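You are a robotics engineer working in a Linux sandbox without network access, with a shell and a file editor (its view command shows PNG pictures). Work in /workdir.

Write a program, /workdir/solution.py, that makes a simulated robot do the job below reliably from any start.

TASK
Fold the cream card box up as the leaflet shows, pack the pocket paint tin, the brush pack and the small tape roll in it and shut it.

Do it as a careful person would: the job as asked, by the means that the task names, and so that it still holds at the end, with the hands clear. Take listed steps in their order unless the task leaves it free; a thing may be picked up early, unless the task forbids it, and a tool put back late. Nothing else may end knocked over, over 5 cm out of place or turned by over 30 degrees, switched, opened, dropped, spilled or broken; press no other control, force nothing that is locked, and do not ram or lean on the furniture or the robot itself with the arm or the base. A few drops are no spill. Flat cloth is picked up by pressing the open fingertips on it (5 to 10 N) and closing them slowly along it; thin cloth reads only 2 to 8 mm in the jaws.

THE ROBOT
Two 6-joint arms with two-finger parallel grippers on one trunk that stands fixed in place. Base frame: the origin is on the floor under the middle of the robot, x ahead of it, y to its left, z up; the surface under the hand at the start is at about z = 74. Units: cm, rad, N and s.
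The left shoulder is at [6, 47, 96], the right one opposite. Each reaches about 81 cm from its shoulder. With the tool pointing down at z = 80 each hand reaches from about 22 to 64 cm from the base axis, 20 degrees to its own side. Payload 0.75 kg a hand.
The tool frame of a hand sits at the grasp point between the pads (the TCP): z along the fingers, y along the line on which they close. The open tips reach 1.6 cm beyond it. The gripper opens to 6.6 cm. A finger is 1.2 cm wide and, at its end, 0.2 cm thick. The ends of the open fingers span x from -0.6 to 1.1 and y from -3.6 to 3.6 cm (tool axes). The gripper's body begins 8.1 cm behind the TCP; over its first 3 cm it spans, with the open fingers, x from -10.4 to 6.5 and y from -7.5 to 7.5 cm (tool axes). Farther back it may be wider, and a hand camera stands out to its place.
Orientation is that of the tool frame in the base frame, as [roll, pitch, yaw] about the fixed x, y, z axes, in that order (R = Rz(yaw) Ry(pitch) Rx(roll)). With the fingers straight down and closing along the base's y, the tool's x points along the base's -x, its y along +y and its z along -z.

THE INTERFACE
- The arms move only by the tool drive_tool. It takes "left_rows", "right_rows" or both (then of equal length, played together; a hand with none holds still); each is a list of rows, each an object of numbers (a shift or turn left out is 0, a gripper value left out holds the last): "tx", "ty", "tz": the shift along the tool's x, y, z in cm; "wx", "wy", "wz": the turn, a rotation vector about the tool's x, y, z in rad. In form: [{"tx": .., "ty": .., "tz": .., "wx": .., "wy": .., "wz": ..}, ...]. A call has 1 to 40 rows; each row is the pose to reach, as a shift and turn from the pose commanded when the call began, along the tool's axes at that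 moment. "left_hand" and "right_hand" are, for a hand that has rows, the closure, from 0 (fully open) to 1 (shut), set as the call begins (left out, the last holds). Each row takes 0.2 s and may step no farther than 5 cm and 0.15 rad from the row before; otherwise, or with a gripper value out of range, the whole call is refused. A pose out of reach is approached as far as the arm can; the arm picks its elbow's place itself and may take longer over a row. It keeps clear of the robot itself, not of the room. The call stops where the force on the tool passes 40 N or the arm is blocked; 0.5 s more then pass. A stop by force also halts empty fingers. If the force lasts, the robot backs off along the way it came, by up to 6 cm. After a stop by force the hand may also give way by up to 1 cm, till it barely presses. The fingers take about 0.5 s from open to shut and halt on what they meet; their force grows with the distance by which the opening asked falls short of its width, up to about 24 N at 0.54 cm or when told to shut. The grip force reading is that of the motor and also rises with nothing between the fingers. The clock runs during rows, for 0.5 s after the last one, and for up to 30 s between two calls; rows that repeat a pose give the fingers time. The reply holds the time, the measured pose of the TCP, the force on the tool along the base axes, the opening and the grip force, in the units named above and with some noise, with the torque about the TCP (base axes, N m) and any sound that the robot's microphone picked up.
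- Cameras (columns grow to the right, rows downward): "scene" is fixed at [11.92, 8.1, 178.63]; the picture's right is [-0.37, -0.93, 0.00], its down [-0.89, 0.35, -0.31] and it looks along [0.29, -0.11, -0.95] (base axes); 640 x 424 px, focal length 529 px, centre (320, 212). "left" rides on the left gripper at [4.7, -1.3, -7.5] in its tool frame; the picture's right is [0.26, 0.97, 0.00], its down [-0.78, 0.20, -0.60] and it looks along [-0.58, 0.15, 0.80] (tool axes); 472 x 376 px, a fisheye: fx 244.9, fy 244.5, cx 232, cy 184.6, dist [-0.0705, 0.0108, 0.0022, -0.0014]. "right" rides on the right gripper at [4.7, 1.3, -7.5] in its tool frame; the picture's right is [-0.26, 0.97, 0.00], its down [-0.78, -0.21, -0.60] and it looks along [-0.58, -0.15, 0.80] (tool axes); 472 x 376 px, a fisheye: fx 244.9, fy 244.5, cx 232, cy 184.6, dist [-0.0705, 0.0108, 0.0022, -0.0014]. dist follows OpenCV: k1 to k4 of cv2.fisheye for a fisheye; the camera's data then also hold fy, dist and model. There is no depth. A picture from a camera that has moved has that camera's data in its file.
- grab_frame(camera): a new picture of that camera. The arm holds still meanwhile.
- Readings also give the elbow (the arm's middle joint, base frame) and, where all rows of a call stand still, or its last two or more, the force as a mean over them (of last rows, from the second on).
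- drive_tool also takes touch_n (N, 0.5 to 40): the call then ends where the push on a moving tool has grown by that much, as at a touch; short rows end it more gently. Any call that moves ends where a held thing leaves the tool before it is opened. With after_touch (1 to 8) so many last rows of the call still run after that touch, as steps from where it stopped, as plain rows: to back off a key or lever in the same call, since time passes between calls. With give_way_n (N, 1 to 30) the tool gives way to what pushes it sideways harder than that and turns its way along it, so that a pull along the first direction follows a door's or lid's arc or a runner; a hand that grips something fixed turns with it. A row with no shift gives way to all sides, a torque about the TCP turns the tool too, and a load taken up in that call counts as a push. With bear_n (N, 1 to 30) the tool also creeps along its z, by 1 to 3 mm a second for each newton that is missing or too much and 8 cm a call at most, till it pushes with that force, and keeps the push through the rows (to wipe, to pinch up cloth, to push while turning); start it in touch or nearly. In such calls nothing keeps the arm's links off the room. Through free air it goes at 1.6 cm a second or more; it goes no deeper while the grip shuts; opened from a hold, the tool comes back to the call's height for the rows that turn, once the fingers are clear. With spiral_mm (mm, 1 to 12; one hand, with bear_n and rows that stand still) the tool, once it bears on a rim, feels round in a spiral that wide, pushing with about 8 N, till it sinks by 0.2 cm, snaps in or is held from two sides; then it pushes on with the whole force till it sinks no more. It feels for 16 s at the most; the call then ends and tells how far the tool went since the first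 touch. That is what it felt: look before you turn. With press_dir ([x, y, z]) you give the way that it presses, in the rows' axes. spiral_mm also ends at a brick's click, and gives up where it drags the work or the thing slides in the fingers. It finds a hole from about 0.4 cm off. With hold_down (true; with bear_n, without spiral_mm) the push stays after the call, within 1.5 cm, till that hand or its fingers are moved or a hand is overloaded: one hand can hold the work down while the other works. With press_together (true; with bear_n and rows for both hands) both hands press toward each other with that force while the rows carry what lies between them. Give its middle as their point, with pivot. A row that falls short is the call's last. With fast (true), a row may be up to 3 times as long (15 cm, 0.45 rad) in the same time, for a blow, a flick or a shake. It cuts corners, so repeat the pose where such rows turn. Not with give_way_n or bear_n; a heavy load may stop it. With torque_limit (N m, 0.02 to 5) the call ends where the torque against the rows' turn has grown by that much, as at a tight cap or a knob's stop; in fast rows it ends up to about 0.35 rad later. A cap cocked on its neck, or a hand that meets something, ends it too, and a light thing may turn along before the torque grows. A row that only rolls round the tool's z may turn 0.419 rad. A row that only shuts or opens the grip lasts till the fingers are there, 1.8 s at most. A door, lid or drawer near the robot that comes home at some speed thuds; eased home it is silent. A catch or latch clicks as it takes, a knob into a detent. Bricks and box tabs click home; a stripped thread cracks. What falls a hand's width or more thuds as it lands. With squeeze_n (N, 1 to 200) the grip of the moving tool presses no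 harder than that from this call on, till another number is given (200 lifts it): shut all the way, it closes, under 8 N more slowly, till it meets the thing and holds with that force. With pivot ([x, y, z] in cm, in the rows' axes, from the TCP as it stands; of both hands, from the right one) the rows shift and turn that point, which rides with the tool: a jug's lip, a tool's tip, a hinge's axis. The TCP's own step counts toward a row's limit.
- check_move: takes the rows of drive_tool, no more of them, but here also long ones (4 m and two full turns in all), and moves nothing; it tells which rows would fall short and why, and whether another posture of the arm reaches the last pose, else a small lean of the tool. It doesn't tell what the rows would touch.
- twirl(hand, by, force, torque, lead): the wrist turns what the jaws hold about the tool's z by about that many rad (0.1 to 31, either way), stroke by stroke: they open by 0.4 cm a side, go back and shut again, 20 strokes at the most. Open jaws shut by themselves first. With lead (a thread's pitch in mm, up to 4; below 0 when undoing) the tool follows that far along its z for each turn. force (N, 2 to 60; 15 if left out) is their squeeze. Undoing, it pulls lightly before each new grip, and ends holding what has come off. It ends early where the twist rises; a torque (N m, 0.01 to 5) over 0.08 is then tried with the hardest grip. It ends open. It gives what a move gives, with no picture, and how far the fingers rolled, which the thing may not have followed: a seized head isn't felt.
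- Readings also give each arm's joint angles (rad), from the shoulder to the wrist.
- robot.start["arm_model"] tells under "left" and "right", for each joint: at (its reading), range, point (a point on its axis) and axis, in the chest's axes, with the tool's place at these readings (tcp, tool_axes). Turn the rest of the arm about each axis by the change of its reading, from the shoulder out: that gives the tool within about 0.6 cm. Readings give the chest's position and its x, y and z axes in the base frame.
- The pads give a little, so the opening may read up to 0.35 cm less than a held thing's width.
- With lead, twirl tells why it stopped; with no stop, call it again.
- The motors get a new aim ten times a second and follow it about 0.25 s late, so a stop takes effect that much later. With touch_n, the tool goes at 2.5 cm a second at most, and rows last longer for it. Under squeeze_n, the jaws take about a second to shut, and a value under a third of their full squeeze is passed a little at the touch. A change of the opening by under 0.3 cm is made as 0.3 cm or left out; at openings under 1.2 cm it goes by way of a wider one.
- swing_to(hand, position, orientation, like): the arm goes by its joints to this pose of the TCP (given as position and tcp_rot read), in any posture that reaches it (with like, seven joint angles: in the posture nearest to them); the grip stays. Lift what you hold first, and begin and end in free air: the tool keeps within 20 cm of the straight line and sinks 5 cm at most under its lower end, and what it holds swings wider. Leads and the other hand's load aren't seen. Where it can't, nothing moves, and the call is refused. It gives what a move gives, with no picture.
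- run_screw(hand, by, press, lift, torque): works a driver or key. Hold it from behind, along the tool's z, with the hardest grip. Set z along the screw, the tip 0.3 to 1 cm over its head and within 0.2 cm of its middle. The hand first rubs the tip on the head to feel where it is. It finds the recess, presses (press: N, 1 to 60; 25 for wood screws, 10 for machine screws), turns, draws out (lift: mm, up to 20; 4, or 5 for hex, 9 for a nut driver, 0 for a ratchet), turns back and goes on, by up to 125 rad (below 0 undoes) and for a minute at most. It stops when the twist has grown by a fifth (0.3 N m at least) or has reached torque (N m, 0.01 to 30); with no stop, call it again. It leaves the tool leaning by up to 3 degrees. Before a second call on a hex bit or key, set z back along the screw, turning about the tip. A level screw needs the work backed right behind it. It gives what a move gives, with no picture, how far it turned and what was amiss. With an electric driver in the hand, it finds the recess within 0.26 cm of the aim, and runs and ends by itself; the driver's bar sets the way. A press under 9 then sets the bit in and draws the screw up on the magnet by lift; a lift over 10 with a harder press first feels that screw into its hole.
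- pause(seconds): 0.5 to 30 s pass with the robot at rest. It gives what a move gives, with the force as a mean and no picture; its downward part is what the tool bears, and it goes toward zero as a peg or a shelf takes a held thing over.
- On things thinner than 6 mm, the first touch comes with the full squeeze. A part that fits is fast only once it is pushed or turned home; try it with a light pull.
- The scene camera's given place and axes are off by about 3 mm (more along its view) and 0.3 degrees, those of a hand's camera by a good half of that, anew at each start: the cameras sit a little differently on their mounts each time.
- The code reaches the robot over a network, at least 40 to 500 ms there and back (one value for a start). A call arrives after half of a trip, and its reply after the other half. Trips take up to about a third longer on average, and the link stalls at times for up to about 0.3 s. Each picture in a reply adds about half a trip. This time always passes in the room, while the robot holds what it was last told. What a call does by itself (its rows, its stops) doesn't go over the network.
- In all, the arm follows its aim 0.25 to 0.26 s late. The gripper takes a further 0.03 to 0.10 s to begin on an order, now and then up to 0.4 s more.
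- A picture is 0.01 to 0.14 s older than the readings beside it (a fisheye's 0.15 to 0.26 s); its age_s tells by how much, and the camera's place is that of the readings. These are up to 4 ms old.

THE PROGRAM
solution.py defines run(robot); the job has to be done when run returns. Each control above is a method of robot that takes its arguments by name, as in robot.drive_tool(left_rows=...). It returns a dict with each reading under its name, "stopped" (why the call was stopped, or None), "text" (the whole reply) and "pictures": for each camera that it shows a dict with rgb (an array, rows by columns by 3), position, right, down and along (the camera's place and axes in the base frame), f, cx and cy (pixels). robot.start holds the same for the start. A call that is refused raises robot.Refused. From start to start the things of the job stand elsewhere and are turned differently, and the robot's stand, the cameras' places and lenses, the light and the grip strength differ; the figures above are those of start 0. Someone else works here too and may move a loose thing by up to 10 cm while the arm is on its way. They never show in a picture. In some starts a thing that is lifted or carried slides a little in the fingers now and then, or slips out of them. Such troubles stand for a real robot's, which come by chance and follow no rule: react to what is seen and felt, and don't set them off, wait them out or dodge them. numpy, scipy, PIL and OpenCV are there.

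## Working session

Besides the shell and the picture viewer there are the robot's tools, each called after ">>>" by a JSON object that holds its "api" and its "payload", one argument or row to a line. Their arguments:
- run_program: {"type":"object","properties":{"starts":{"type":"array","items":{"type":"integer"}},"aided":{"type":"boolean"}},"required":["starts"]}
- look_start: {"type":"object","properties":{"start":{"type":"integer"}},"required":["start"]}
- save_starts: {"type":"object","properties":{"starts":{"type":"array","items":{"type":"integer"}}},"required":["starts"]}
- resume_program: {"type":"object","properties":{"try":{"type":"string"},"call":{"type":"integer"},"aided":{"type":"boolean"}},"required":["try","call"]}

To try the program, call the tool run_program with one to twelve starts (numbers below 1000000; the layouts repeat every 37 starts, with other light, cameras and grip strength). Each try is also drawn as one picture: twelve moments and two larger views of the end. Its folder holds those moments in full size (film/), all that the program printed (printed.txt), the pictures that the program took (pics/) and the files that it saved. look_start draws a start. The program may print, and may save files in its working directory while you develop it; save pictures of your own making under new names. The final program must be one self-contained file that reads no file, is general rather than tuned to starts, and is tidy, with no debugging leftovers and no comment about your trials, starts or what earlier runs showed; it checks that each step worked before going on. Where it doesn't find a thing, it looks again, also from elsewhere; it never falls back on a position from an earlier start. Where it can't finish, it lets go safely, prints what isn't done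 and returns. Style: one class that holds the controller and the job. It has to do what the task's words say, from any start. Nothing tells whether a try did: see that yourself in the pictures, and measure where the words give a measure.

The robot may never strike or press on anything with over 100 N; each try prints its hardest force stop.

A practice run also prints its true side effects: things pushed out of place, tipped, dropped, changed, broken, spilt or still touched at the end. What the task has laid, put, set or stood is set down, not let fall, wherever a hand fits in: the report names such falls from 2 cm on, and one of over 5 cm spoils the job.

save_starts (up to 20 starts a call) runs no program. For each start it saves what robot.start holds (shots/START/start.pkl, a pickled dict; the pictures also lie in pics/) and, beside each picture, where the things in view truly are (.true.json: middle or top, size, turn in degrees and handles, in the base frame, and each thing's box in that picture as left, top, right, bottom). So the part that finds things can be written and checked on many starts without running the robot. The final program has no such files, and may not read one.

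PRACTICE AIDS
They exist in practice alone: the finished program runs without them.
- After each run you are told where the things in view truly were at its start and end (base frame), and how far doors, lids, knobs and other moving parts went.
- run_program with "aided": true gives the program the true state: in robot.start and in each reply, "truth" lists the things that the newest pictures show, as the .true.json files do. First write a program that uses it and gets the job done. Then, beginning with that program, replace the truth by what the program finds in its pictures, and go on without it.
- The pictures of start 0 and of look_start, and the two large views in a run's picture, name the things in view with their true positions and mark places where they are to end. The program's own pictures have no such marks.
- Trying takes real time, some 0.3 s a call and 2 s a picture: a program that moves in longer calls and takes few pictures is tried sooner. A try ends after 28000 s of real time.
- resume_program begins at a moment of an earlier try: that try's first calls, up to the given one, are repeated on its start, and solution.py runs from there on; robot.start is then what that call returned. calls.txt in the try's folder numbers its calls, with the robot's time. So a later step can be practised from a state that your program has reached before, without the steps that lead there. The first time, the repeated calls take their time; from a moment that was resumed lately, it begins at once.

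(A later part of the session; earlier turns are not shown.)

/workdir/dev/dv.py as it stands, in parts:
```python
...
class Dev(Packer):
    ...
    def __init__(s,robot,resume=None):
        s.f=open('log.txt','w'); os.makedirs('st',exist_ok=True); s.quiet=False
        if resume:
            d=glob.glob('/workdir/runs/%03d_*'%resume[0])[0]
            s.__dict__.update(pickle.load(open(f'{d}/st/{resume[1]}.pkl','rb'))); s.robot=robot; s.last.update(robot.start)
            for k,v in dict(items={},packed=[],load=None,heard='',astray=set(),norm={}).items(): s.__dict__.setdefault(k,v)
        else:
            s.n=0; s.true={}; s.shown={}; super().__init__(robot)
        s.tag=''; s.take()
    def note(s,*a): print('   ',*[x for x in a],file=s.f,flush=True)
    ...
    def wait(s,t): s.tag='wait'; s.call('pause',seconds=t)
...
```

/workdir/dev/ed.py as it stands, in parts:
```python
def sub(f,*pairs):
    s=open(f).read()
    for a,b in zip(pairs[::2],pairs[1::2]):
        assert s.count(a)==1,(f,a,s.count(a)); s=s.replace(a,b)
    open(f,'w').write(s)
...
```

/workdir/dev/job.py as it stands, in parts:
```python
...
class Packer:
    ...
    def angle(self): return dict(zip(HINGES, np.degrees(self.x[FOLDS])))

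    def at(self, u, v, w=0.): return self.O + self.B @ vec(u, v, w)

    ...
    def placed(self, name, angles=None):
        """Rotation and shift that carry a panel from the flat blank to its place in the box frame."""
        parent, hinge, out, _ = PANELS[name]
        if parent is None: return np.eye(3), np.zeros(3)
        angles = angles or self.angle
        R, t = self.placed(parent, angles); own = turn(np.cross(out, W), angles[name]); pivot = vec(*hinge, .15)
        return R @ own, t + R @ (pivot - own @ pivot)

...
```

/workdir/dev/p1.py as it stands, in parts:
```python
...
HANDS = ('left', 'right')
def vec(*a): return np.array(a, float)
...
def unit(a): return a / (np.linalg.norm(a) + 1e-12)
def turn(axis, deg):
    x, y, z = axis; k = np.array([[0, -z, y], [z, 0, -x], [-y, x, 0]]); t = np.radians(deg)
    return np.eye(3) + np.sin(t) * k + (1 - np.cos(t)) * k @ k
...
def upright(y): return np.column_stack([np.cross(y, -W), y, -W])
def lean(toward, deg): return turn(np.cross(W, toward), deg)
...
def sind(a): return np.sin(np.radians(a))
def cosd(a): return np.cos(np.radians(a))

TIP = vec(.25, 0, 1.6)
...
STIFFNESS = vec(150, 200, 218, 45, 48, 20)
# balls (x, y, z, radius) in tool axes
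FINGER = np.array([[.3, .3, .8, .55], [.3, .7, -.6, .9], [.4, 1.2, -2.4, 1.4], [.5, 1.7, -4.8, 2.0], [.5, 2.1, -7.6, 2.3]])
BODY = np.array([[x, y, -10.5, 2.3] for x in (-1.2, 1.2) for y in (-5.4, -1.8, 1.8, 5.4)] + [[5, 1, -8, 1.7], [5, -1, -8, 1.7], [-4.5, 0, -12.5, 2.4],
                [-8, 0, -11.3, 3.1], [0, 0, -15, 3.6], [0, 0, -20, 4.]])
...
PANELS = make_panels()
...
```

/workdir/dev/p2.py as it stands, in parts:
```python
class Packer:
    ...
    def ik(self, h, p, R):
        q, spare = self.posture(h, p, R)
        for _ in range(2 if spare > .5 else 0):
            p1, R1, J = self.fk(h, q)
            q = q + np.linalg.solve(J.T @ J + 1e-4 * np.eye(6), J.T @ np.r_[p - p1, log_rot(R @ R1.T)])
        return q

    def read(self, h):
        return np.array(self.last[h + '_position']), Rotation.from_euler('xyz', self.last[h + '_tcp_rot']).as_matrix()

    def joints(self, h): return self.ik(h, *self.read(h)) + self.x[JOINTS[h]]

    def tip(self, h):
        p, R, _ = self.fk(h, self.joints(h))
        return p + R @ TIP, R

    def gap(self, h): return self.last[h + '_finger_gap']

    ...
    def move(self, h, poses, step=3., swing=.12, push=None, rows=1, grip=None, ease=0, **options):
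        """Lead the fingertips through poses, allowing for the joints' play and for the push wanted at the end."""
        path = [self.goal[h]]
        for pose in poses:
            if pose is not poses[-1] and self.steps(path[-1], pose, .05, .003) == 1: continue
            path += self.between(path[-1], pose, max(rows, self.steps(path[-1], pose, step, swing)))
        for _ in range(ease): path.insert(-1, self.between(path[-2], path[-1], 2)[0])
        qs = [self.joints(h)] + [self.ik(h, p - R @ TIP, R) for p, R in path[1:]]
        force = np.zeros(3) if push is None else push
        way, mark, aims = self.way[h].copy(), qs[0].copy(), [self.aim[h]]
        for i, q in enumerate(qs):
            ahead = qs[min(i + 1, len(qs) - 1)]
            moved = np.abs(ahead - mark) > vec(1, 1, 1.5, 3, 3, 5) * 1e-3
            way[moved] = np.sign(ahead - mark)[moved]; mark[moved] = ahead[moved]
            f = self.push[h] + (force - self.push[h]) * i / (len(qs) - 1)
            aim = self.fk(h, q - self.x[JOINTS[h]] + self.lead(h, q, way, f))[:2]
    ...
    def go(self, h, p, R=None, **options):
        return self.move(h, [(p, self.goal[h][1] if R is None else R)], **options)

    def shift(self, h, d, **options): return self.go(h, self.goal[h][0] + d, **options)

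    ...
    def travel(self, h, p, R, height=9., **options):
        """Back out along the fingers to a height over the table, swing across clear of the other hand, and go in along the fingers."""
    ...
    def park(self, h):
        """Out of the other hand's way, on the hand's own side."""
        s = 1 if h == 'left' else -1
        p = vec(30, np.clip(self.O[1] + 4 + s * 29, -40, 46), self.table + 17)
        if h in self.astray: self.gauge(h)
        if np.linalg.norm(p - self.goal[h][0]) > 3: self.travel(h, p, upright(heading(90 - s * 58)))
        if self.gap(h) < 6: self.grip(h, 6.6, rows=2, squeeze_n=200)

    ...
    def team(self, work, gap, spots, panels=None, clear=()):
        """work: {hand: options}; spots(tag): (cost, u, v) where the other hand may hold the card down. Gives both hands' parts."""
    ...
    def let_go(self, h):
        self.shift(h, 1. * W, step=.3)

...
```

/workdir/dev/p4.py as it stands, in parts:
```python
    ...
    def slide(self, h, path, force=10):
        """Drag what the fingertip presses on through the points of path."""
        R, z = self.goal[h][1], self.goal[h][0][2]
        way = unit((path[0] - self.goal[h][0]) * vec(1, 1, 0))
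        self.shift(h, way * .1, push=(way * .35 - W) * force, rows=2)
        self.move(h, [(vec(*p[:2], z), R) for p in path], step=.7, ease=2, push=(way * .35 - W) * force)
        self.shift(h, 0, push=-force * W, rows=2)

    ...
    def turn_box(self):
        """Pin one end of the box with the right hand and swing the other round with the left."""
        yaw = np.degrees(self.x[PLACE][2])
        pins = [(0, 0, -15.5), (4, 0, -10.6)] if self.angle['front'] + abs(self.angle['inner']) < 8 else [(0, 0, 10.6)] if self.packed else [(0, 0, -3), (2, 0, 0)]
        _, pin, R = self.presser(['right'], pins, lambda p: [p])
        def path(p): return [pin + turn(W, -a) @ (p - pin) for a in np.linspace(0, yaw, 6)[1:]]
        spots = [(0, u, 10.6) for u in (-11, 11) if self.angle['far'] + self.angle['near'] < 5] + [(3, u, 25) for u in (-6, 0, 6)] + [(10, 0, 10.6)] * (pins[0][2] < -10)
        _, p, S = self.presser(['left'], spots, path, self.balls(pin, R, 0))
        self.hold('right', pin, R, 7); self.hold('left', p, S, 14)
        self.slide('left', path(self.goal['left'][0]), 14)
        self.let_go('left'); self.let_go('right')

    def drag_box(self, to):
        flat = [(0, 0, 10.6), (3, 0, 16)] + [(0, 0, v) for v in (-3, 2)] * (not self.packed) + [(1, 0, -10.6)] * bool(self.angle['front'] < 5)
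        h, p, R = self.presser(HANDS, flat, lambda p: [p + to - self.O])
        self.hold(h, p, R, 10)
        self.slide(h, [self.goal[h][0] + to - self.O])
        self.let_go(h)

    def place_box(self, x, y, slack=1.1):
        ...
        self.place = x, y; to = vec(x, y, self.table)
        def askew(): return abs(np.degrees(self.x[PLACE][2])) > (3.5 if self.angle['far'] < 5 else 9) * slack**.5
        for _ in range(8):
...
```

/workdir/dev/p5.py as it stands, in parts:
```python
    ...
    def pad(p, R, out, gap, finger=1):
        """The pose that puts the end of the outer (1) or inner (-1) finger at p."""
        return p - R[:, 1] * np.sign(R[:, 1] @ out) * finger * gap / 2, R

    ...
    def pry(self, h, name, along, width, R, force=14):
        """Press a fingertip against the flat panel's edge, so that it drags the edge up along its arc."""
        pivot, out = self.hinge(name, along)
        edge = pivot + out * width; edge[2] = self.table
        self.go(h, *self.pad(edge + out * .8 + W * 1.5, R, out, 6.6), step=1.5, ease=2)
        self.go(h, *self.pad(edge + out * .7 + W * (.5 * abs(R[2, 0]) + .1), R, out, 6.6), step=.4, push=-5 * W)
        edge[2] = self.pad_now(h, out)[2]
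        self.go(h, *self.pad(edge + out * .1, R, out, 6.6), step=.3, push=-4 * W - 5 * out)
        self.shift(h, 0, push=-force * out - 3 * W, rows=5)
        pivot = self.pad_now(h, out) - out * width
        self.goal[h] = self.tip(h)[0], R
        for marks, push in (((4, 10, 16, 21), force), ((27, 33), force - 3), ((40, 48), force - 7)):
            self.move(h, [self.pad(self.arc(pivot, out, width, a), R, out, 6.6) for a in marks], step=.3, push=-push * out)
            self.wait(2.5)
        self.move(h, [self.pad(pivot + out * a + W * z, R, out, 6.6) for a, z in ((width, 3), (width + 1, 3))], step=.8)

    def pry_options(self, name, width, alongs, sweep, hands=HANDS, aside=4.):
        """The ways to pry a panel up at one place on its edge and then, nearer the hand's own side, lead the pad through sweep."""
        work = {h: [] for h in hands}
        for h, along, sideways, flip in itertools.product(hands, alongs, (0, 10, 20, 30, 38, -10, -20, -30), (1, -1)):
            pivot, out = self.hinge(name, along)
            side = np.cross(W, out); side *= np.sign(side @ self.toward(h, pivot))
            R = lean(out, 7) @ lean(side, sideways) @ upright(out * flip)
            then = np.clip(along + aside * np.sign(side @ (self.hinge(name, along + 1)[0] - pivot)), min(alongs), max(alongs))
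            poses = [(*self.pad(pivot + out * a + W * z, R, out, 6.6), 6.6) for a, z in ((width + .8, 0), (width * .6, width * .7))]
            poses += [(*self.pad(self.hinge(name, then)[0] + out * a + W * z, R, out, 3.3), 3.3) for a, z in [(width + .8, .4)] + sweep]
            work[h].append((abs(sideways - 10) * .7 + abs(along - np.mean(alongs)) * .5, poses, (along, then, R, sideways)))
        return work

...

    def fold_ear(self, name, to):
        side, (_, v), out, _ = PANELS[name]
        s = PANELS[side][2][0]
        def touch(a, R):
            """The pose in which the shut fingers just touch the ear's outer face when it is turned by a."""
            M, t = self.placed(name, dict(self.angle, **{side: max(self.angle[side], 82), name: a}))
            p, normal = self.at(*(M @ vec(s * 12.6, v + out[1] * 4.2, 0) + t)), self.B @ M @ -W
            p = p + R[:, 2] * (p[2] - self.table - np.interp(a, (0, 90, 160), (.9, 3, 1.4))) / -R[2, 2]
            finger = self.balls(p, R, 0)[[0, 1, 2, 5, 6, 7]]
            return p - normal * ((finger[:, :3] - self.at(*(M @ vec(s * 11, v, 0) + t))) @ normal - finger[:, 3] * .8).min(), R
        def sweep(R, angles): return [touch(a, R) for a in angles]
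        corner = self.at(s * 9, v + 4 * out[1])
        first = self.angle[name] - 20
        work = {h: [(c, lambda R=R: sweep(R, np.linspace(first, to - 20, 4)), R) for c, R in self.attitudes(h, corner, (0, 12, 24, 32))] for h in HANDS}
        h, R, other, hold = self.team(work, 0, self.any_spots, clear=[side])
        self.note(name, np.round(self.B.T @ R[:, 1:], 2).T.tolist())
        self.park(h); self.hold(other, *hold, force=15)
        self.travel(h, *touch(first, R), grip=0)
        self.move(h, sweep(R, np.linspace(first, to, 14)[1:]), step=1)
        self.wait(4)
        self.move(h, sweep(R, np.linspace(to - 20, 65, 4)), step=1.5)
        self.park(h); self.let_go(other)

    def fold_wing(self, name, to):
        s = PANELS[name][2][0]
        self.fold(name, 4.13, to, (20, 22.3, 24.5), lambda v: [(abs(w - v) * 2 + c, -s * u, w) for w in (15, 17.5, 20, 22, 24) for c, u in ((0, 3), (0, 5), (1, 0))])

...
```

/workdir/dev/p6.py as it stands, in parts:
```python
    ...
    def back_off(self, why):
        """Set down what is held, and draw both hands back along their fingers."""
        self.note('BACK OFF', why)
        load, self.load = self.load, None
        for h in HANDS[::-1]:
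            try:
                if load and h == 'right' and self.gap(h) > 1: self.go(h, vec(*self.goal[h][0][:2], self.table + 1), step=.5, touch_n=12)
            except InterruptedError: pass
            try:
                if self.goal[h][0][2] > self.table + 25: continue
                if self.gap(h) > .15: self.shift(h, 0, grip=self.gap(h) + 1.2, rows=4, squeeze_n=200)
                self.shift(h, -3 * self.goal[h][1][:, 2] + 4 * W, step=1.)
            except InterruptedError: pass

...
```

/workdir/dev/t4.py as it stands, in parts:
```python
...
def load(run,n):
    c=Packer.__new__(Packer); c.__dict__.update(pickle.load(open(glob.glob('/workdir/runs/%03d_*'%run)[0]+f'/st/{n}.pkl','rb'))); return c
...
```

View /workdir/start0/pics/000_scene.png

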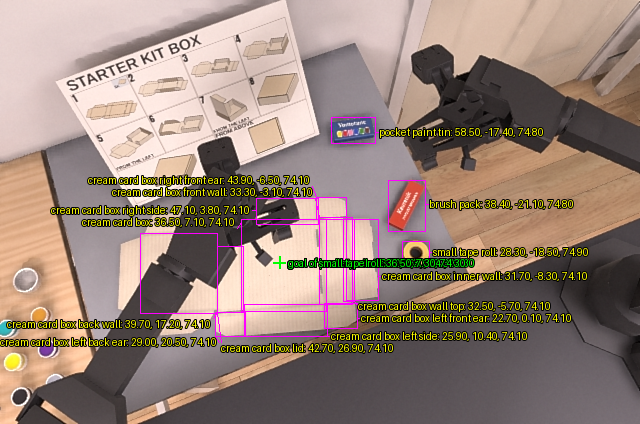

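```bash
cd /workdir/dev; ./ls_ 046; W=200 ./lq 046_start13 195 250
```

```text
/workdir/runs/046_start10
 [begin] {gauge left [0. 0. 0. 0. 0. 0.]} {gauge right [0. 0. 0. 0. 0. 0.]} [get_bearings] -> B=44.5,18.7,0/-6/0 [fold_walls] ->
145 move -> B=42.9,18.6,0.1/-1/0
174 move -> B=40.6,8.8,0/0/0
192 far -> ff=-35 F=93 fb=-33 B=40.3,8.4,0.1/2/0
254 move -> F=92 B=46.1,7.7,0.1/0/0
272 near -> nf=-39 N=94 nb=-39 B=45.6,7.9,0.1/0/0 [fold_ears]
322 move -> B=40.9,8.1,0.1/2/0
340 near front ear -> in=1 nf=-13 ff=-34 B=41.4,8.2,0.1/7/0
361 near front ear {BACK OFF stopped in row 20 (right hand): the force on the tool passed } {gauge right [-0.11 -0.19 0.45 1.13 -1. -0.13]} {gauge left [ 0.04 -0.01 -0.05 -0.68 -0.82 -0.2 ]} -> rim=1 nf=4 fr=-1 nb=-38 B=44.9,9.4,0.1/26/0
387 move -> B=50.9,10.6,0.1/4/0
416 move -> B=42.3,8.4,0.1/7/0
434 move -> B=40.5,8,0.1/8/0
452 near front ear -> nf=2 fr=1 nb=-39 B=42,8,0.1/18/0
473 move -> nf=-1 N=93 B=51.5,9.2,0.1/12/0
502 move -> B=42.3,8.3,0.1/15/0
520 move -> nf=-2 B=50.9,9.1,0.1/11/0
549 move -> B=42.4,8.3,0.1/13/0
567 move -> B=40.4,8.1,0.1/14/0
585 move -> B=47.1,8.6,0.1/7/0
614 move -> B=41.4,8.2,0.1/9/0
632 near front ear {BACK OFF stopped in row 18 (right hand): the force on the tool passed } {gauge right [-0.24 -0.16 0.14 1.36 -0.94 -0.24]} {gauge left [-0.16 -0.05 -0.15 -0.85 -0.87 -0.2 ]} -> nf=9 N=94 B=44.6,11.7,0.1/12/0 {FAILED folding the near front ear panel}
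/workdir/runs/046_start13
 [begin] {gauge left [0. 0. 0. 0. 0. 0.]} {gauge right [0. 0. 0. 0. 0. 0.]} [get_bearings] -> B=39.9,2,0/0/0 [fold_walls] ->
84 move -> B=38.1,1.1,0.1/1/0
102 far -> F=93 ff=-36 fb=-32 B=38.2,1,0.1/2/0
158 move -> B=40.1,0.6,0.1/1/0
176 near -> N=94 nf=-38 nb=-38 B=39.4,1.1,0.1/1/0 [fold_ears]
222 near front ear {BACK OFF stopped in row 24 (right hand): the force on the tool passed } {gauge right [ 0.06 -0.15 0.26 1.31 -0.4 -0.17]} {gauge left [-0.25 -0.2 -0.62 -1.02 -0.63 0.45]} -> nf=3 rim=1 in=1 B=42.7,2.8,0.1/7/0
248 move -> B=40.2,1.4,0.1/8/0
266 near front ear {BACK OFF stopped in row 21 (right hand): the force on the tool passed } {gauge right [ 0.06 0.03 0.21 1.52 -0.4 0.12]} {gauge left [-0.25 -0.11 -0.56 -0.72 -0.78 0.34]} -> N=67 bk=-1 nf=-11 F=92 ff=-22 fb=-27 lid=-5 fw=1 B=42.1,-17,8.7/-20/48
292 move {BACK OFF the box has moved} -> N=65 fr=1 nf=-15 ff=-16 lid=-1 B=41.7,-32.6,8.6/-14/49
306 move {BACK OFF the box has moved} -> N=68 nf=-11 B=42.4,-33.4,8.7/-20/47
321 move {BACK OFF the box has moved} -> N=70 B=42.3,-33.4,8.6/-20/45
336 move {BACK OFF the box has moved} -> N=69 B=42.2,-33.3,8.7/-20/46
351 move {BACK OFF the box has moved} -> B=42.2,-33.4,8.7/-20/46
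366 move {BACK OFF the box has moved} -> N=70 nf=-12 B=42.4,-33.3,8.5/-19/45
381 move {BACK OFF the box has moved} -> N=69 B=42.5,-33.4,8.6/-19/46
396 move {BACK OFF the box has moved} -> N=70 B=42.4,-33.4,8.5/-19/45 {FAILED moving the box into reach}
/workdir/runs/046_start3
 [begin] {gauge left [0. 0. 0. 0. 0. 0.]} {gauge right [0. 0. 0. 0. 0. 0.]} [get_bearings] -> B=38.8,17.7,0/36/0 [fold_walls] ->
122 move {BACK OFF stopped in row 25 (left hand): the force on the tool passed i} {gauge left [-0.25 0.16 -0.24 0.2 -0.33 0.02]} {gauge right [-0.12 -0.01 -0.02 0.8 -0.55 -0.17]} -> B=45.9,20.4,0.1/10/0
156 move -> B=46.8,20.5,0.1/4/0
185 move {BACK OFF stopped in row 8 (left hand): the force on the tool passed it} {gauge left [-0.32 0.03 -0.42 0.13 -0.11 0.13]} {gauge right [-0.04 0.01 -0.07 0.69 -0.81 0. ]} -> B=47.1,20.6,0.1/2/0
219 move -> B=40.7,6.7,0.1/5/0
237 move -> B=41.9,6.6,0.1/1/0
266 move -> B=38.8,3.5,0.1/2/0
284 far -> F=94 fb=-35 ff=-37 B=39.1,3.4,0.1/3/0
352 move -> B=40.3,3,0.1/3/0
370 near -> N=94 nb=-39 nf=-39 ff=-36 B=39.5,3.4,0.1/3/0 [fold_ears]
418 near front ear -> nf=2 F=93 in=1 B=41.5,5.5,0.1/12/0
439 move -> B=40.2,3.7,0.1/13/0
457 near front ear {BACK OFF stopped in row 19 (right hand): the force on the tool passed } {gauge right [-0.11 -0.11 0.34 1.15 -0.44 -0.41]} {gauge left [-0.22 -0.05 -0.08 -0.59 -0.57 0.25]} -> nb=-38 B=43.6,5.2,0.1/25/0
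483 move -> ff=-20 B=49,6.1,0.1/4/0
512 move -> ff=-26 B=41.4,3.8,0.1/7/0
530 near front ear {BACK OFF stopped in row 21 (right hand): the force on the tool passed } {gauge right [ 0.07 -0.27 0.02 1.15 -0.44 -0.18]} {gauge left [-0.15 -0.04 -0.16 -0.5 -0.51 0.02]} -> nf=4 fr=-1 rim=1 ff=-27 B=44.8,5.7,0.1/14/0
556 move -> ff=-18 B=49.4,5.9,0.1/3/0
585 move -> B=41.6,3.9,0.1/5/0
603 near front ear {BACK OFF stopped in row 22 (right hand): the force on the tool passed } {gauge right [ 0.05 -0.27 0.24 1.31 -0.41 -0.02]} {gauge left [-0.23 0.01 -0.18 -0.69 -0.63 0.25]} -> ff=-25 B=44.7,5.5,0.1/13/0 {FAILED folding the near front ear panel}
/workdir/runs/046_start5
 [begin] {gauge left [0. 0. 0. 0. 0. 0.]} {gauge right [0. 0. 0. 0. 0. 0.]} [get_bearings] -> B=45.4,14.1,0/25/0 [fold_walls] ->
113 move -> B=50.9,15,0.1/4/0
142 move -> B=51.6,15.1,0.1/1/0
171 move -> B=41.4,7.6,0.1/5/0
189 move -> B=42.9,7.8,0.1/2/0
218 move -> B=39,6.3,0.1/4/0
236 move -> B=40.5,5.7,0.1/3/0
265 move -> B=38.1,6.1,0.1/4/0
283 move -> B=39.4,6.1,0.1/1/0
312 far -> F=94 fb=-38 ff=-40 B=39.4,5.8,0.1/2/0
359 move -> B=42.1,5.6,0.1/1/0
377 near {BACK OFF the arm falls short} {gauge left [-0.13 -0.03 -0.17 -0.56 -0.93 0.22]} {gauge right [-0.01 -0.08 -0.12 1.29 -0.72 -0.46]} -> N=46 F=93 B=47.5,5.2,0.1/-6/0
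445 move -> B=43.3,5.9,0.1/-5/0
463 near -> N=94 nb=-39 nf=-39 ff=-39 B=42.6,6.3,0.1/-5/0 [fold_ears]
494 move -> B=40.1,6.4,0.1/-4/0
512 near front ear {BACK OFF stopped in row 26 (right hand): the force on the tool passed } {gauge right [ 0.11 -0.23 0.19 1.12 -0.81 0.05]} {gauge left [-0.15 -0.11 -0.22 -0.53 -0.98 -0.06]} -> nf=4 rim=1 in=1 B=43.2,8.2,0.1/1/0
538 move -> B=40.6,6.6,0.1/2/0
556 near front ear {BACK OFF stopped in row 22 (right hand): the force on the tool passed } {gauge right [-0.04 -0.32 0.9 1.72 -1.13 0.39]} {gauge left [-0. 0.05 -0.21 -0.75 -1.05 0.45]} -> nf=3 B=43.4,8,0.1/10/0
582 move -> B=40.3,6.8,0.1/11/0
600 near front ear {BACK OFF stopped in row 21 (right hand): the force on the tool passed } {gauge right [-0.1 -0.2 0.21 1.01 -1.01 0.23]} {gauge left [-0.14 -0.05 -0.17 -0.68 -0.73 0.05]} -> nf=4 B=43.6,8.8,0.1/21/0
626 move -> B=51.2,9.9,0.1/6/0
655 move -> B=42.3,7,0.1/10/0
673 move -> B=40.5,6.4,0.1/11/0
691 near front ear {BACK OFF stopped in row 20 (right hand): the force on the tool passed } {gauge right [-0.07 -0.12 0.17 1.05 -0.7 0.51]} {gauge left [-0.12 -0.01 -0.16 -0.53 -1.1 -0.07]} -> N=63 bk=-1 nf=-16 lid=-3 fb=-34 fw=1 ff=-31 B=40.8,-11.6,8.8/-12/52 {FAILED folding the near front ear panel}
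/workdir/runs/046_start13
#195  r -9.1,0.2,3.7 e0.3,0.3,0.5 F-12,-2,-3 g6.6 | N=39 B=39.7,1.2,0/0/0
#196 wait | N=43 B=39.8,1.2,0/0/0
#197  r -7.1,-0.3,4.9 e1.6,-0.2,0.7 F-2,-3,-4 g6.6 | N=22
#204  r -12.8,-4,1.2 e0.1,0,0.1 F1,3,5 g3.3 | N=20
#205  r -9.4,-3.7,3.6 e-0.5,0.2,0.2 F-7,-1,-4 g3.4 | N=61
#206  r -4.7,-3.9,3 e-0.7,0.1,0.2 F-8,-8,9 g3.3 | N=135 nf=-1 nb=-1 B=39.7,1.2,0/1/0
#207 wait | N=137 nf=-5 nb=-5
    bent 137
#208  r -4.4,-3.8,2.6 e-0.6,0.1,0.1 F-9,-10,16 g3.3 | N=142 nf=-14 nb=-14
#209 wait | N=146 nf=-25 nb=-25
    bent 145
#210  r -4.2,-3.8,2.4 e-0.6,0.1,0.3 F-10,-10,20 g3.4 | N=149 nf=-33 nb=-33
#211 wait | N=158 nf=-69 nb=-69
    bent 158
#212 wait | nf=-71 nb=-71
#213  r -8.9,-3.9,4.2 e0.2,0.1,0.3 F6,10,-4 g3.3 | N=94 nf=-38 nb=-38
    STATE N=94 nf=-38 nb=-38 F=93 ff=-36 fb=-32 B=39.4,1.1,0.1/1/0
    ##### fold_ears 222
    == folding the near front ear panel
    team right 3 4 (4, 4) lean [0. 0. 1.]
    near front ear [[-0.99, -0.17, 0], [0, 0, -1]]
#232  r -5,-8.1,2.2 e-0.6,-2.7,0.6 F4,8,-2 g0 | N=104 nf=3 rim=1 in=1 B=42.5,2.7,0.1/7/0 stopped in row 24 (right hand): the force on the tool passed its limit at 40 N (the readings are from after the
    BACK OFF stopped in row 24 (right hand): the force on the tool passed its limit at 40 N (the readings are from after the stop); the commanded pose is now the measured one
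#233  r -4.7,-7.9,9.9 e0.2,0.1,0.7 F-1,-1,-5 g0 | N=94 B=42.7,2.8,0.1/7/0
    gauge right [ 0.06 -0.15  0.26  1.31 -0.4  -0.17]
    gauge left [-0.25 -0.2  -0.62 -1.02 -0.63  0.45]
    STATE N=94 nf=3 nb=-38 rim=1 F=93 in=1 ff=-36 fb=-32 B=42.7,2.8,0.1/7/0
    == moving the box into reach
    presser 0
```

```bash
cd /workdir/dev; sed 's/np.float64//g' ../runs/046_start3/log.txt | awk '/^#[0-9]/{n=substr($1,2)+0} n>=122&&n<=212' | cut -c1-150 | grep -v "pic\|wait" | head -90
```

```text
    STATE B=38.8,17.7,0.0/36/0
    == moving the box into reach
    presser 20
    presser 10
#123  r -4.1,-16.6,6.5 e-0.1,-0.0,0.0 F-12,-3,2 g4.0 | 
#126  r -4.0,-16.7,6.6 e0.1,-0.1,0.1 F-12,-2,1 g0.0 | 
#127  r -0.2,-15.5,2.6 e-0.2,0.0,0.0 F-16,-4,2 g0.0 | 
#128  r 0.0,-15.6,1.4 e0.0,-0.1,0.1 F-13,-4,3 g0.0 | 
#129  r -0.0,-15.5,0.7 e-0.0,0.0,0.1 F-6,-2,7 g0.0 | B=38.8,17.8,0.1/36/0
#130  r 0.0,-15.5,0.7 e0.0,0.0,0.1 F-11,-2,13 g0.0 | 
#131  l 0.0,10.8,7.7 e0.0,0.2,-0.1 F0,2,3 g4.0 | 
#134  l -0.0,10.3,7.8 e0.0,-0.2,0.0 F-2,4,3 g0.0 | 
#135  l -0.2,10.6,2.3 e-0.2,-0.0,0.0 F-0,-1,4 g0.0 | 
#136  l -0.2,10.5,1.1 e-0.2,-0.1,-0.0 F0,-2,3 g0.0 | 
#137  l -0.2,10.7,0.3 e-0.2,0.1,0.0 F0,1,13 g0.0 | 
#138  l -0.2,10.7,0.3 e-0.2,0.1,0.0 F-4,6,22 g0.0 | 
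#139  l -0.2,10.7,0.3 e-0.3,0.1,0.0 F-7,5,24 g0.0 | 
#140  l 13.0,7.0,0.3 e-2.4,1.5,0.0 F4,-7,4 g0.0 | B=45.9,20.4,0.1/10/0 stopped in row 25 (left hand): the force on the tool passed its limit at 40 N (
    BACK OFF stopped in row 25 (left hand): the force on the tool passed its limit at 40 N (the readings are from after the stop); the commanded pose 
#141  r -1.3,-16.0,8.0 e0.3,0.0,0.8 F15,3,-4 g0.0 | 
#142  l 12.9,7.2,7.3 e-0.1,0.1,0.0 F0,0,-6 g0.0 | 
#143 SURVEY l 7.1,16.8,24.6 e-0.0,0.1,0.2 F3,-7,1 g0.0 | 
#144  l 2.4,18.4,19.9 e-0.0,0.1,-0.1 F1,-1,3 g0.0 | 
    gauge left [-0.25  0.16 -0.24  0.2  -0.33  0.02]
#146  l 9.6,27.9,16.8 e0.2,-0.1,-0.2 F2,-2,2 g0.0 | 
#147  l 9.6,27.8,17.2 e0.2,-0.2,0.2 F6,-4,-1 g6.6 | 
#148  r -29.0,-33.8,25.3 e0.1,-0.0,0.6 F10,-0,1 g0.0 | 
#149  r -32.8,-30.2,20.2 e0.1,0.1,0.2 F1,-0,3 g0.0 | 
    gauge right [-0.12 -0.01 -0.02  0.8  -0.55 -0.17]
#151  r -21.8,-15.0,17.1 e0.0,0.0,0.1 F-10,-5,-2 g0.0 | 
#152  r -21.7,-15.0,17.1 e0.1,0.0,0.1 F10,4,-0 g6.6 | 
    STATE B=45.9,20.4,0.1/10/0
    == moving the box into reach
    presser 23
    presser 0
#157  r -2.9,-18.3,6.6 e0.2,-0.1,0.1 F-9,-8,2 g4.0 | 
#160  r -2.9,-18.3,6.7 e0.3,-0.1,0.2 F8,6,-5 g0.0 | 
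#161  r -0.0,-15.5,2.8 e-0.0,0.0,0.2 F-13,-9,3 g0.0 | 
#162  r 0.2,-15.5,1.6 e0.2,0.0,0.2 F-6,-5,3 g0.0 | 
#163  r 0.2,-15.6,0.7 e0.2,-0.1,0.2 F-7,-5,6 g0.0 | 
#164  r 0.2,-15.6,0.7 e0.2,-0.1,0.1 F8,5,12 g0.0 | 
#165  l -11.2,10.6,7.8 e-0.2,-0.0,0.0 F-1,2,4 g4.0 | 
#168  l -11.0,10.5,8.0 e0.0,-0.1,0.2 F4,-4,-4 g0.0 | 
#169  l -11.0,10.6,2.5 e0.0,0.0,0.2 F2,-1,5 g0.0 | 
#170  l -11.0,10.6,1.3 e0.0,-0.0,0.2 F1,0,3 g0.0 | 
#171  l -11.2,10.7,0.3 e-0.2,0.1,0.0 F-2,2,8 g0.0 | 
#172  l -11.1,10.6,0.3 e-0.1,0.0,0.0 F-1,0,20 g0.0 | 
#173  l -11.0,10.6,0.3 e-0.1,-0.0,0.0 F-5,-5,21 g0.0 | B=45.9,20.4,0.1/9/0
#174  l -7.1,11.9,0.3 e-0.8,-0.2,0.0 F-22,4,24 g0.0 | B=46.9,20.8,0.0/4/0
#175  l -7.1,11.9,0.3 e-0.8,-0.2,0.0 F-16,7,26 g0.0 | 
#176  l -6.2,12.0,1.6 e0.1,-0.1,0.3 F-2,0,-5 g0.0 | B=46.9,20.8,0.1/4/0
#177  r -0.2,-15.7,1.1 e-0.2,-0.2,-0.4 F3,4,-6 g0.0 | B=46.8,20.5,0.1/4/0
#178 SURVEY r -19.6,-22.1,16.7 e0.4,-0.2,-0.3 F0,-1,-5 g0.0 | 
#179  r -19.7,-21.9,16.8 e0.3,-0.1,-0.2 F9,9,-1 g6.6 | 
#180  l -11.1,27.9,17.2 e0.1,-0.1,0.2 F6,-3,-2 g0.0 | 
#181  l -11.1,28.0,17.0 e0.1,-0.0,-0.0 F-0,-1,3 g6.6 | 
    STATE B=46.8,20.5,0.1/4/0
    == moving the box into reach
    presser 20
    presser 0
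#186  r -2.6,-18.6,6.7 e0.3,0.0,0.2 F-9,-9,3 g4.0 | 
#189  r -2.6,-18.6,6.7 e0.2,0.0,0.2 F10,12,-4 g0.0 | 
#190  r 0.0,-15.6,2.7 e0.0,-0.1,0.2 F-11,-12,3 g0.0 | 
#191  r 0.1,-15.5,1.6 e0.1,-0.0,0.2 F-8,-8,4 g0.0 | 
#192  r 0.0,-15.5,0.7 e0.0,0.0,0.1 F-12,-14,10 g0.0 | 
#193  r 0.0,-15.5,0.7 e0.0,-0.0,0.1 F-3,-3,15 g0.0 | 
#194  l -11.3,10.7,7.8 e-0.3,0.1,0.0 F-3,2,3 g4.0 | 
#197  l -10.8,10.4,8.1 e0.2,-0.2,0.3 F-4,3,2 g0.0 | 
#198  l -11.0,10.5,2.7 e-0.0,-0.1,0.4 F1,-2,4 g0.0 | 
#199  l -11.0,10.4,1.3 e-0.0,-0.2,0.2 F1,-2,3 g0.0 | 
#200  l -11.1,10.6,0.3 e-0.1,-0.0,0.0 F2,-1,11 g0.0 | 
#201  l -11.1,10.6,0.3 e-0.1,-0.0,0.0 F-5,6,18 g0.0 | 
#202  l -11.1,10.6,0.3 e-0.2,-0.0,0.0 F-12,4,20 g0.0 | 
#203  l -10.4,10.9,0.4 e-1.2,-0.4,0.1 F1,-0,1 g0.0 | B=47.1,20.6,0.1/2/0 stopped in row 8 (left hand): the force on the tool passed its limit at 40 N 
    BACK OFF stopped in row 8 (left hand): the force on the tool passed its limit at 40 N (the readings are from after the stop); the commanded pose i
#204  r -0.9,-16.5,7.8 e0.3,0.2,0.6 F11,10,-5 g0.0 | 
#205  l -10.2,10.9,7.1 e0.1,0.1,-0.2 F-1,1,-7 g0.0 | 
#206 SURVEY l -10.9,15.9,24.4 e0.1,0.2,0.0 F1,-0,-5 g0.0 | 
#207  l -15.9,14.6,19.7 e-0.0,0.0,-0.3 F1,-0,2 g0.0 | 
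    gauge left [-0.32  0.03 -0.42  0.13 -0.11  0.13]
#209  l -14.5,26.5,17.0 e0.5,-0.2,0.0 F1,-0,4 g0.0 | 
#210  l -14.5,26.6,17.3 e0.5,-0.0,0.3 F7,1,-1 g6.6 | 
#211  r -14.9,-46.3,25.0 e0.1,-0.1,0.3 F8,5,0 g0.0 | 
#212  r -19.9,-45.0,20.1 e0.1,0.2,0.1 F1,-1,2 g0.0 | 
```

```bash
cd /workdir/dev; sed 's/np.float64//g' ../runs/046_start10/log.txt | awk '/^#[0-9]/{n=substr($1,2)+0} (n>=473&&n<=497)' | cut -c1-150 | grep -v "pic\|wait" | head -30; echo; sed 's/np.float64//g' ../runs/046_start5/log.txt | awk '/^#[0-9]/{n=substr($1,2)+0} (n>=377&&n<=432)' | cut -c1-190 | grep -v "pic" | head -70
```

```text
    STATE in=1.0 nf=2.0 N=94.0 fr=1.0 nb=-39.0 ff=-34.0 F=92.0 fb=-33.0 B=42.0,8.0,0.1/18/0
    == moving the box into reach
    presser 6
    presser 3
#474  r 0.2,-15.5,7.7 e0.2,0.0,-0.1 F3,1,2 g4.0 | 
#477  r 0.2,-15.5,7.7 e0.2,-0.0,-0.1 F20,10,-2 g0.0 | 
#478  r 0.1,-15.3,2.1 e0.1,0.2,-0.2 F4,2,2 g0.0 | 
#479  r -0.0,-15.4,0.9 e-0.0,0.1,-0.2 F3,2,3 g0.0 | 
#480  r -0.1,-15.5,0.2 e-0.1,-0.0,-0.1 F-17,-8,10 g0.0 | in=0.0 fr=0.0
#481  r -0.0,-15.5,0.2 e-0.0,0.0,-0.1 F-4,-2,1 g0.0 | 
#482  l -0.4,25.5,7.6 e-0.4,0.5,-0.2 F-3,3,3 g4.0 | 
#485  l 0.0,25.2,7.6 e0.0,0.2,-0.2 F-6,6,2 g0.0 | 
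#486  l 0.0,25.2,2.6 e0.0,0.2,0.3 F3,-2,4 g0.0 | 
#487  l -0.1,25.2,1.2 e-0.1,0.2,0.1 F1,0,4 g0.0 | 
#488  l -0.1,25.3,0.3 e-0.1,0.3,-0.0 F2,-1,9 g0.0 | 
#489  l -0.1,25.3,0.3 e-0.1,0.3,-0.0 F-2,5,21 g0.0 | 
#490  l -0.0,25.3,0.3 e-0.1,0.3,-0.0 F-14,6,22 g0.0 | B=42.1,8.0,0.1/18/0
#491  l 12.4,23.4,0.2 e-0.1,0.3,-0.1 F-16,8,23 g0.0 | nf=-1.0 N=93.0 B=51.6,9.2,0.1/12/0
#492  l 12.4,23.4,0.2 e-0.1,0.3,-0.1 F-3,5,20 g0.0 | 
#493  l 12.3,23.4,1.1 e-0.2,0.4,-0.2 F-1,2,-7 g0.0 | nf=-0.0 B=51.5,9.2,0.1/12/0
#494  r -0.2,-15.5,1.1 e-0.2,-0.0,-0.2 F13,7,-4 g0.0 | nf=-1.0
#495 SURVEY l -1.2,35.2,17.1 e-0.0,0.1,0.1 F6,-5,-1 g0.0 | 
#496  l -1.2,35.2,17.0 e-0.0,0.1,-0.0 F-0,0,5 g6.6 | 
#497  r -18.8,-19.8,17.0 e0.4,0.2,0.0 F7,5,-1 g0.0 | 

    STATE F=94.0 fb=-38.0 ff=-40.0 B=42.1,5.6,0.1/1/0
    == folding the near panel
    team right 2 19 ((5.0), 3) lean [0.14 0.15 0.98]
    near 3 -1.0 [10]
#378  l 6.2,4.0,7.5 e0.1,-0.1,-0.2 F1,-1,2 g4.0 | 
#379 wait | 
#381  l 6.2,4.0,7.6 e0.1,-0.1,-0.0 F4,-4,-3 g0.0 | 
#382  l 5.1,3.0,2.4 e0.1,-0.0,-0.0 F3,-3,3 g0.0 | 
#383  l 5.0,3.1,1.1 e0.0,0.1,-0.1 F2,-1,2 g0.0 | 
#384  l 5.0,3.1,0.4 e0.0,0.1,0.0 F-9,7,10 g0.0 | B=42.1,5.6,0.0/1/0
#385  l 5.1,3.1,0.4 e0.1,0.1,-0.0 F4,-4,30 g0.0 | F=93.0 B=42.2,5.6,0.0/1/0
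#386  l 4.7,3.2,0.4 e-0.3,0.2,0.0 F8,-4,16 g0.0 | B=41.9,5.7,0.0/1/0
#387  r -12.3,2.9,7.5 e-0.0,-0.1,-0.0 F-6,-15,-0 g6.6 | B=41.7,5.8,0.0/1/0
#388 wait | 
#390  r -11.2,3.0,2.0 e-0.1,0.0,0.1 F-7,-14,2 g6.6 | 
#391  r -11.2,2.7,0.5 e-0.2,-0.3,-0.0 F-9,-21,14 g6.6 | 
#392  r -10.5,2.8,0.6 e-0.1,-0.2,0.0 F-12,-14,11 g6.6 | 
#393  r -10.1,3.2,0.6 e0.4,0.2,0.0 F-16,-2,10 g6.6 | B=41.8,5.9,0.0/1/0
#394  r -5.9,1.9,2.9 e3.8,-1.2,0.6 F1,3,-5 g6.6 | B=42.7,6.0,0.0/1/0
#395 wait | 
#396  r -5.8,2.3,4.0 e3.4,-0.8,0.8 F10,16,-4 g6.6 | 
#397 wait | B=42.6,6.0,0.0/1/0
#398  r -6.3,2.5,4.3 e2.1,-0.7,0.1 F-4,-8,2 g6.6 | 
#399 wait | B=42.6,5.9,0.0/1/0
#400  r -10.9,3.0,3.4 e0.1,-0.2,-0.2 F7,15,-4 g6.6 | 
#401  r -12.2,2.9,7.4 e0.1,-0.1,-0.1 F2,1,-4 g6.6 | 
#402 wait | 
#404  r -11.2,3.1,1.9 e-0.0,0.1,0.0 F-7,-14,2 g6.6 | 
#405  r -11.1,2.9,0.5 e-0.1,-0.1,-0.1 F-5,-11,10 g6.6 | 
#406  r -10.4,2.9,0.6 e-0.0,-0.1,0.0 F-10,-11,10 g6.6 | 
#407  r -10.1,3.1,0.5 e0.3,0.1,-0.0 F-19,-10,10 g6.6 | B=42.6,6.0,0.0/1/0
#408  r -9.9,3.2,1.6 e-0.0,0.1,-0.7 F-16,-1,-7 g6.6 | N=13.0 B=42.7,6.1,0.0/1/0
#409 wait | N=17.0 B=42.8,6.1,0.0/0/0
#410  r -6.3,2.1,3.8 e3.0,-1.0,0.6 F-1,-2,-6 g6.6 | N=11.0 B=42.9,6.1,0.0/0/0
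#411 wait | 
#412  r -6.4,2.4,4.4 e2.2,-0.7,0.2 F-6,-14,1 g6.6 | B=42.8,6.1,0.0/0/0
#413 wait | 
#414  r -11.0,3.1,3.3 e0.2,-0.0,-0.2 F8,18,-3 g6.6 | 
#415  r -12.6,2.6,5.2 e-0.3,-0.4,-2.4 F5,11,-3 g6.6 | 
#416  r -12.5,2.8,7.3 e-0.2,-0.2,-0.3 F3,8,-4 g6.6 | 
#417 wait | 
#419  r -11.1,3.1,2.0 e0.1,0.0,0.1 F-6,-14,2 g6.6 | 
#420  r -11.2,3.1,0.6 e-0.2,0.0,-0.0 F-4,-6,11 g6.6 | 
#421  r -10.6,3.0,0.5 e-0.2,-0.0,-0.0 F-10,-10,10 g6.6 | B=42.7,6.1,0.0/0/0
#422  r -9.4,3.0,0.6 e1.1,-0.1,0.1 F-6,19,-2 g6.6 | N=12.0 B=43.4,6.1,0.0/0/0
#423  r -5.5,2.3,3.3 e3.5,-0.7,1.0 F-5,2,-4 g6.6 | N=63.0 B=44.5,6.2,0.0/0/0
#424 wait | N=68.0
#425  r -4.7,2.1,3.5 e3.9,-0.9,0.3 F-24,-18,1 g6.5 | N=75.0 right hand out of reach, approached as far as the arm can: row 1 (row 1: the arm would meet the other arm; short by 0.5 cm and 0.0
#426 wait | N=77.0
#427  r -4.6,2.1,3.5 e3.2,-0.8,-0.7 F-22,-15,2 g6.5 |  right hand out of reach, approached as far as the arm can: row 1 (row 1: the arm would meet the other arm; short by 3.7 cm and 0.0
#428 wait | 
#429  r -4.5,2.1,3.6 e5.8,-0.8,0.0 F-14,3,4 g6.5 |  right hand out of reach, approached as far as the arm can: row 1 (row 1: the arm would meet the other arm; short by 3.7 cm and 0.1
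    BACK OFF the arm falls short
#430  r -4.4,2.2,3.4 e0.2,0.1,-0.1 F-6,18,-1 g6.5 | N=78.0 right hand out of reach, approached as far as the arm can: row 1 (row 1: the arm would meet the other arm; short by 0.6 cm and 0.0
#431  r -4.2,-0.3,4.2 e0.9,-1.9,-6.2 F-2,-0,-0 g6.6 | N=82.0 B=44.6,6.2,0.1/0/0 stopped in row 8 (right hand): the arm was blocked (hand on something outside); the commanded pose is now the 
#432  l 4.8,3.6,7.4 e0.2,-0.1,0.0 F-1,0,-5 g0.0 | N=50.0 B=47.2,5.1,0.1/-6/0
```

```bash
cd /workdir/dev; cat ed.py; cat > e1.py <<'EOF'
from ed import sub, between
sub('p2.py', "qs = [self.joints(h)] + [self.ik(h, p - R @ TIP, R) for p, R in path[1:]]",
 "qs = [self.ik(h, p - R @ TIP, R) for p, R in path]\n        if push is None: qs[0] = self.joints(h)")
s=open('p5.py').read()
a=s.index("    def fold_ear("); b=s.index("    def fold_wing(")
s=s[:a]+'''    def straddle_ear(self, name, a, tilt, flip, clear=0.):
        """The pose in which one open finger touches the ear's outer face, turned by a, and the other the side's inner face."""
        side, (_, v), out, _ = PANELS[name]
        angles = dict(self.angle, **{side: 83, name: a})
        (M, t), (N, n) = self.placed(name, angles), self.placed(side, angles)
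        inward, along = self.B @ N[:, 2] * vec(1, 1, 0), -self.B @ out
        p, roll = self.at(*(M @ vec(PANELS[side][2][0] * 11, v + out[1] * 3.8, -.8) + t)), 0
        p[2] = self.table + np.interp(a, (60, 120), (3, 1.3))
        def under_edge(X, R, t):
            local = ((X - self.O) @ self.B - t) @ R
            return local[np.abs(local[:, 0]) < max(13.6, np.abs(local[:, 0]).min() + .1)]
        for _ in range(7):
            y = along * cosd(roll) + inward * sind(roll)
            R = lean(np.cross(W, y) * -np.sign(np.cross(W, along)[0]), tilt) @ upright(unit(y) * flip)
            pusher, prop = (under_edge(p + y * d + (RIDGES * [1, k * flip, 1]) @ R.T, *plane) for d, k, plane in ((0, -1, (M, t)), (6.6, 1, (N, n))))
            middle = under_edge(p[None], M, t)[0]
            move = self.B @ M @ vec(0, v + out[1] * 3.8 - middle[1], -clear - pusher[:, 2].max()) * vec(1, 1, 0)
            p = p + move
            roll = np.clip(roll + 9.5 * (.3 + clear + np.interp(a, (80, 130), (0, 1)) - prop[:, 2].min() - move @ inward), -70, 70)
        return p + y * 3.3, R

    def fold_ear(self, name, to):
        """The side would tip and wedge the ear against the card below it, so one finger props it while the other leads the ear round."""
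        first = self.angle[name]
        def sweep(tag, angles): return [self.straddle_ear(name, a, *tag) for a in angles]
        options = [(tilt * .6, poses, (tilt, flip)) for tilt in (0, 10, 18, 25, 32) for flip in (1, -1) for poses in [sweep((tilt, flip), np.linspace(first, to, 5))]]
        h, tag, other, hold = self.team(dict.fromkeys(HANDS, options), 6.6, self.any_spots)
        self.note(name, tag)
        self.park(h); self.hold(other, *hold, force=15)
        p, R = self.straddle_ear(name, first, *tag, .9)
        self.travel(h, p - 4 * R[:, 2], R, grip=6.6, squeeze_n=200)
        self.go(h, p, step=1., ease=1)
        self.move(h, sweep(tag, np.linspace(first, to, 16)), step=.8)
        self.wait(4)
        self.move(h, sweep(tag, np.linspace(to - 20, to * .62 - 30, 5)), step=1.5)
        self.park(h); self.let_go(other)

'''+s[b:]
open('p5.py','w').write(s)
sub('p1.py', "BODY = np.array(", "RIDGES = np.array([[x * (.6 + .13 * d), y * (.2 + .4 * d), -d] for x in (1, -1) for y in (0, 1) for d in np.arange(0, 5, .2)])\nBODY = np.array(")
sub('p1.py', "# balls (x, y, z, radius) in tool axes\n", "# in tool axes: balls (x, y, z, radius) that fill a finger and the body, and points up a finger's edges from its tip\n")
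# pry
sub('p5.py', """            self.wait(2.5)
        self.move(h, [self.pad(pivot + out * a + W * z, R, out, 6.6) for a, z in ((width, 3), (width + 1, 3))], step=.8)""",
"""            self.wait(2.5)
            if (self.goal[h][0] - self.tip(h)[0]) @ out > 1.8: break
        self.goal[h], self.push[h] = (self.tip(h)[0], R), np.zeros(3)
        self.move(h, [self.pad(pivot + out * a + W * z, R, out, 6.6) for a, z in ((width, 3), (width + 1, 3))], step=.8)""")
sub('p5.py', "for a, z in ((width + .8, 0), (width * .6, width * .7))]", "for a, z in ((width + .8, 0), (width * .6, width * .7), (-.5, 3))]")
# turn
sub('p4.py', "def path(p): return [pin + turn(W, -a) @ (p - pin) for a in np.linspace(0, yaw, 6)[1:]]", "def path(p): return [pin + turn(W, -a) @ (p - pin) for a in np.linspace(0, yaw * 1.05 + 2.5 * np.sign(yaw), 6)[1:]]")
sub('p4.py', """self.hold('right', pin, R, 7); self.hold('left', p, S, 14)
        self.slide('left', path(self.goal['left'][0]), 14)""", """self.hold('right', pin, R, 4); self.hold('left', p, S, 11)
        self.slide('left', path(self.goal['left'][0]), 11)""")
sub('p4.py', "(3.5 if self.angle['far'] < 5 else 9) * slack**.5", "(6 if self.angle['far'] < 5 else 9) * slack**.5")
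sub('p4.py', """self.hold(h, p, R, 10)
        self.slide(h, [self.goal[h][0] + to - self.O])""", """self.hold(h, p, R, 8)
        self.slide(h, [self.goal[h][0] + to - self.O], 8)""")
sub('p6.py', "if self.gap(h) > .15: self.shift(h, 0, grip=self.gap(h) + 1.2, rows=4, squeeze_n=200)", "self.shift(h, .3 * W, grip=self.gap(h) + 1.2, rows=4, squeeze_n=200)")
sub('dv.py', """            d=glob.glob('/workdir/runs/%03d_*'%resume[0])[0]
""", """            for run,call in resume:
                d='/workdir/runs/'+run
                if abs(pickle.load(open(f'{d}/st/{call}.pkl','rb'))['last']['t']-robot.start['t'])<3: break
            else: raise SystemExit('no state')
            resume=run,call; print(resume)
""")
EOF
python3 e1.py; ./mk; cat t17.py; cat fake.py
```

```text
def sub(f,*pairs):
    s=open(f).read()
    for a,b in zip(pairs[::2],pairs[1::2]):
        assert s.count(a)==1,(f,a,s.count(a)); s=s.replace(a,b)
    open(f,'w').write(s)
def between(f,a,b,new):
    s=open(f).read(); i=s.index(a); j=s.index(b,i+1) if b else len(s); open(f,'w').write(s[:i]+new+s[j:])
from fake import *
import os
os.chdir('/tmp')
TN={'paint tin':'pocket paint tin','brush pack':'brush pack','tape roll':'small tape roll'}
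for s in range(20):
    r=Fake(s); c=Dev(r); c.box(); t=truth(s); c.note=lambda *a:print('    ',*a)
    c.near,c.far,c.right=c.O[0]-12,c.O[0]+14,c.O[1]-29
    v=c.view('scene',r.start['pictures']['scene']); print(s,c.O[:2],end=''); c.measure_table([v]); m=''
    for n in SIZES:
        p=c.spot(v,n)
        m+=f' {n[:5]} '+('None' if p is None else str(p-[*t[TN[n]]['centre'][:2],0]-[0,0,(t[TN[n]]['yaw']+180*round((p[2]-t[TN[n]]['yaw'])/180))*(n[0]!='t')]) if TN[n] in t else '?')
    print('       ',m)
"""kinematic stand-in for the robot, to catch errors and time the planner"""
from dv import *
from mont import load
from cam import truth
import time
class Fake:
    def __init__(s,st):
        s.start=load(st); s.start['truth']=[t|{'name':t['name']} for t in truth(st).values()]
        s.p={h:(np.array(s.start[h+'_position']),Rotation.from_euler('xyz',s.start[h+'_tcp_rot']).as_matrix()) for h in HANDS}; s.t=0
    def drive_tool(s,**a):
        r={'stopped':None,'text':'t:'}
        for h in HANDS:
            if h+'_rows' in a:
                w=a[h+'_rows'][-1]; p,R=s.p[h]; s.p[h]=p,R=p+R@[w['tx'],w['ty'],w['tz']],R@exp_rot([w['wx'],w['wy'],w['wz']]); s.t+=.5+.2*len(a[h+'_rows'])
                r[h+'_position']=p; r[h+'_force']=[0,0,0]; r[h+'_tcp_rot']=Rotation.from_matrix(R).as_euler('xyz')
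                if h+'_hand' in a: r[h+'_finger_gap']=6.6*(1-a[h+'_hand'])
        return r
    def pause(s,seconds): s.t+=seconds; return {'text':'t:','stopped':None}
```

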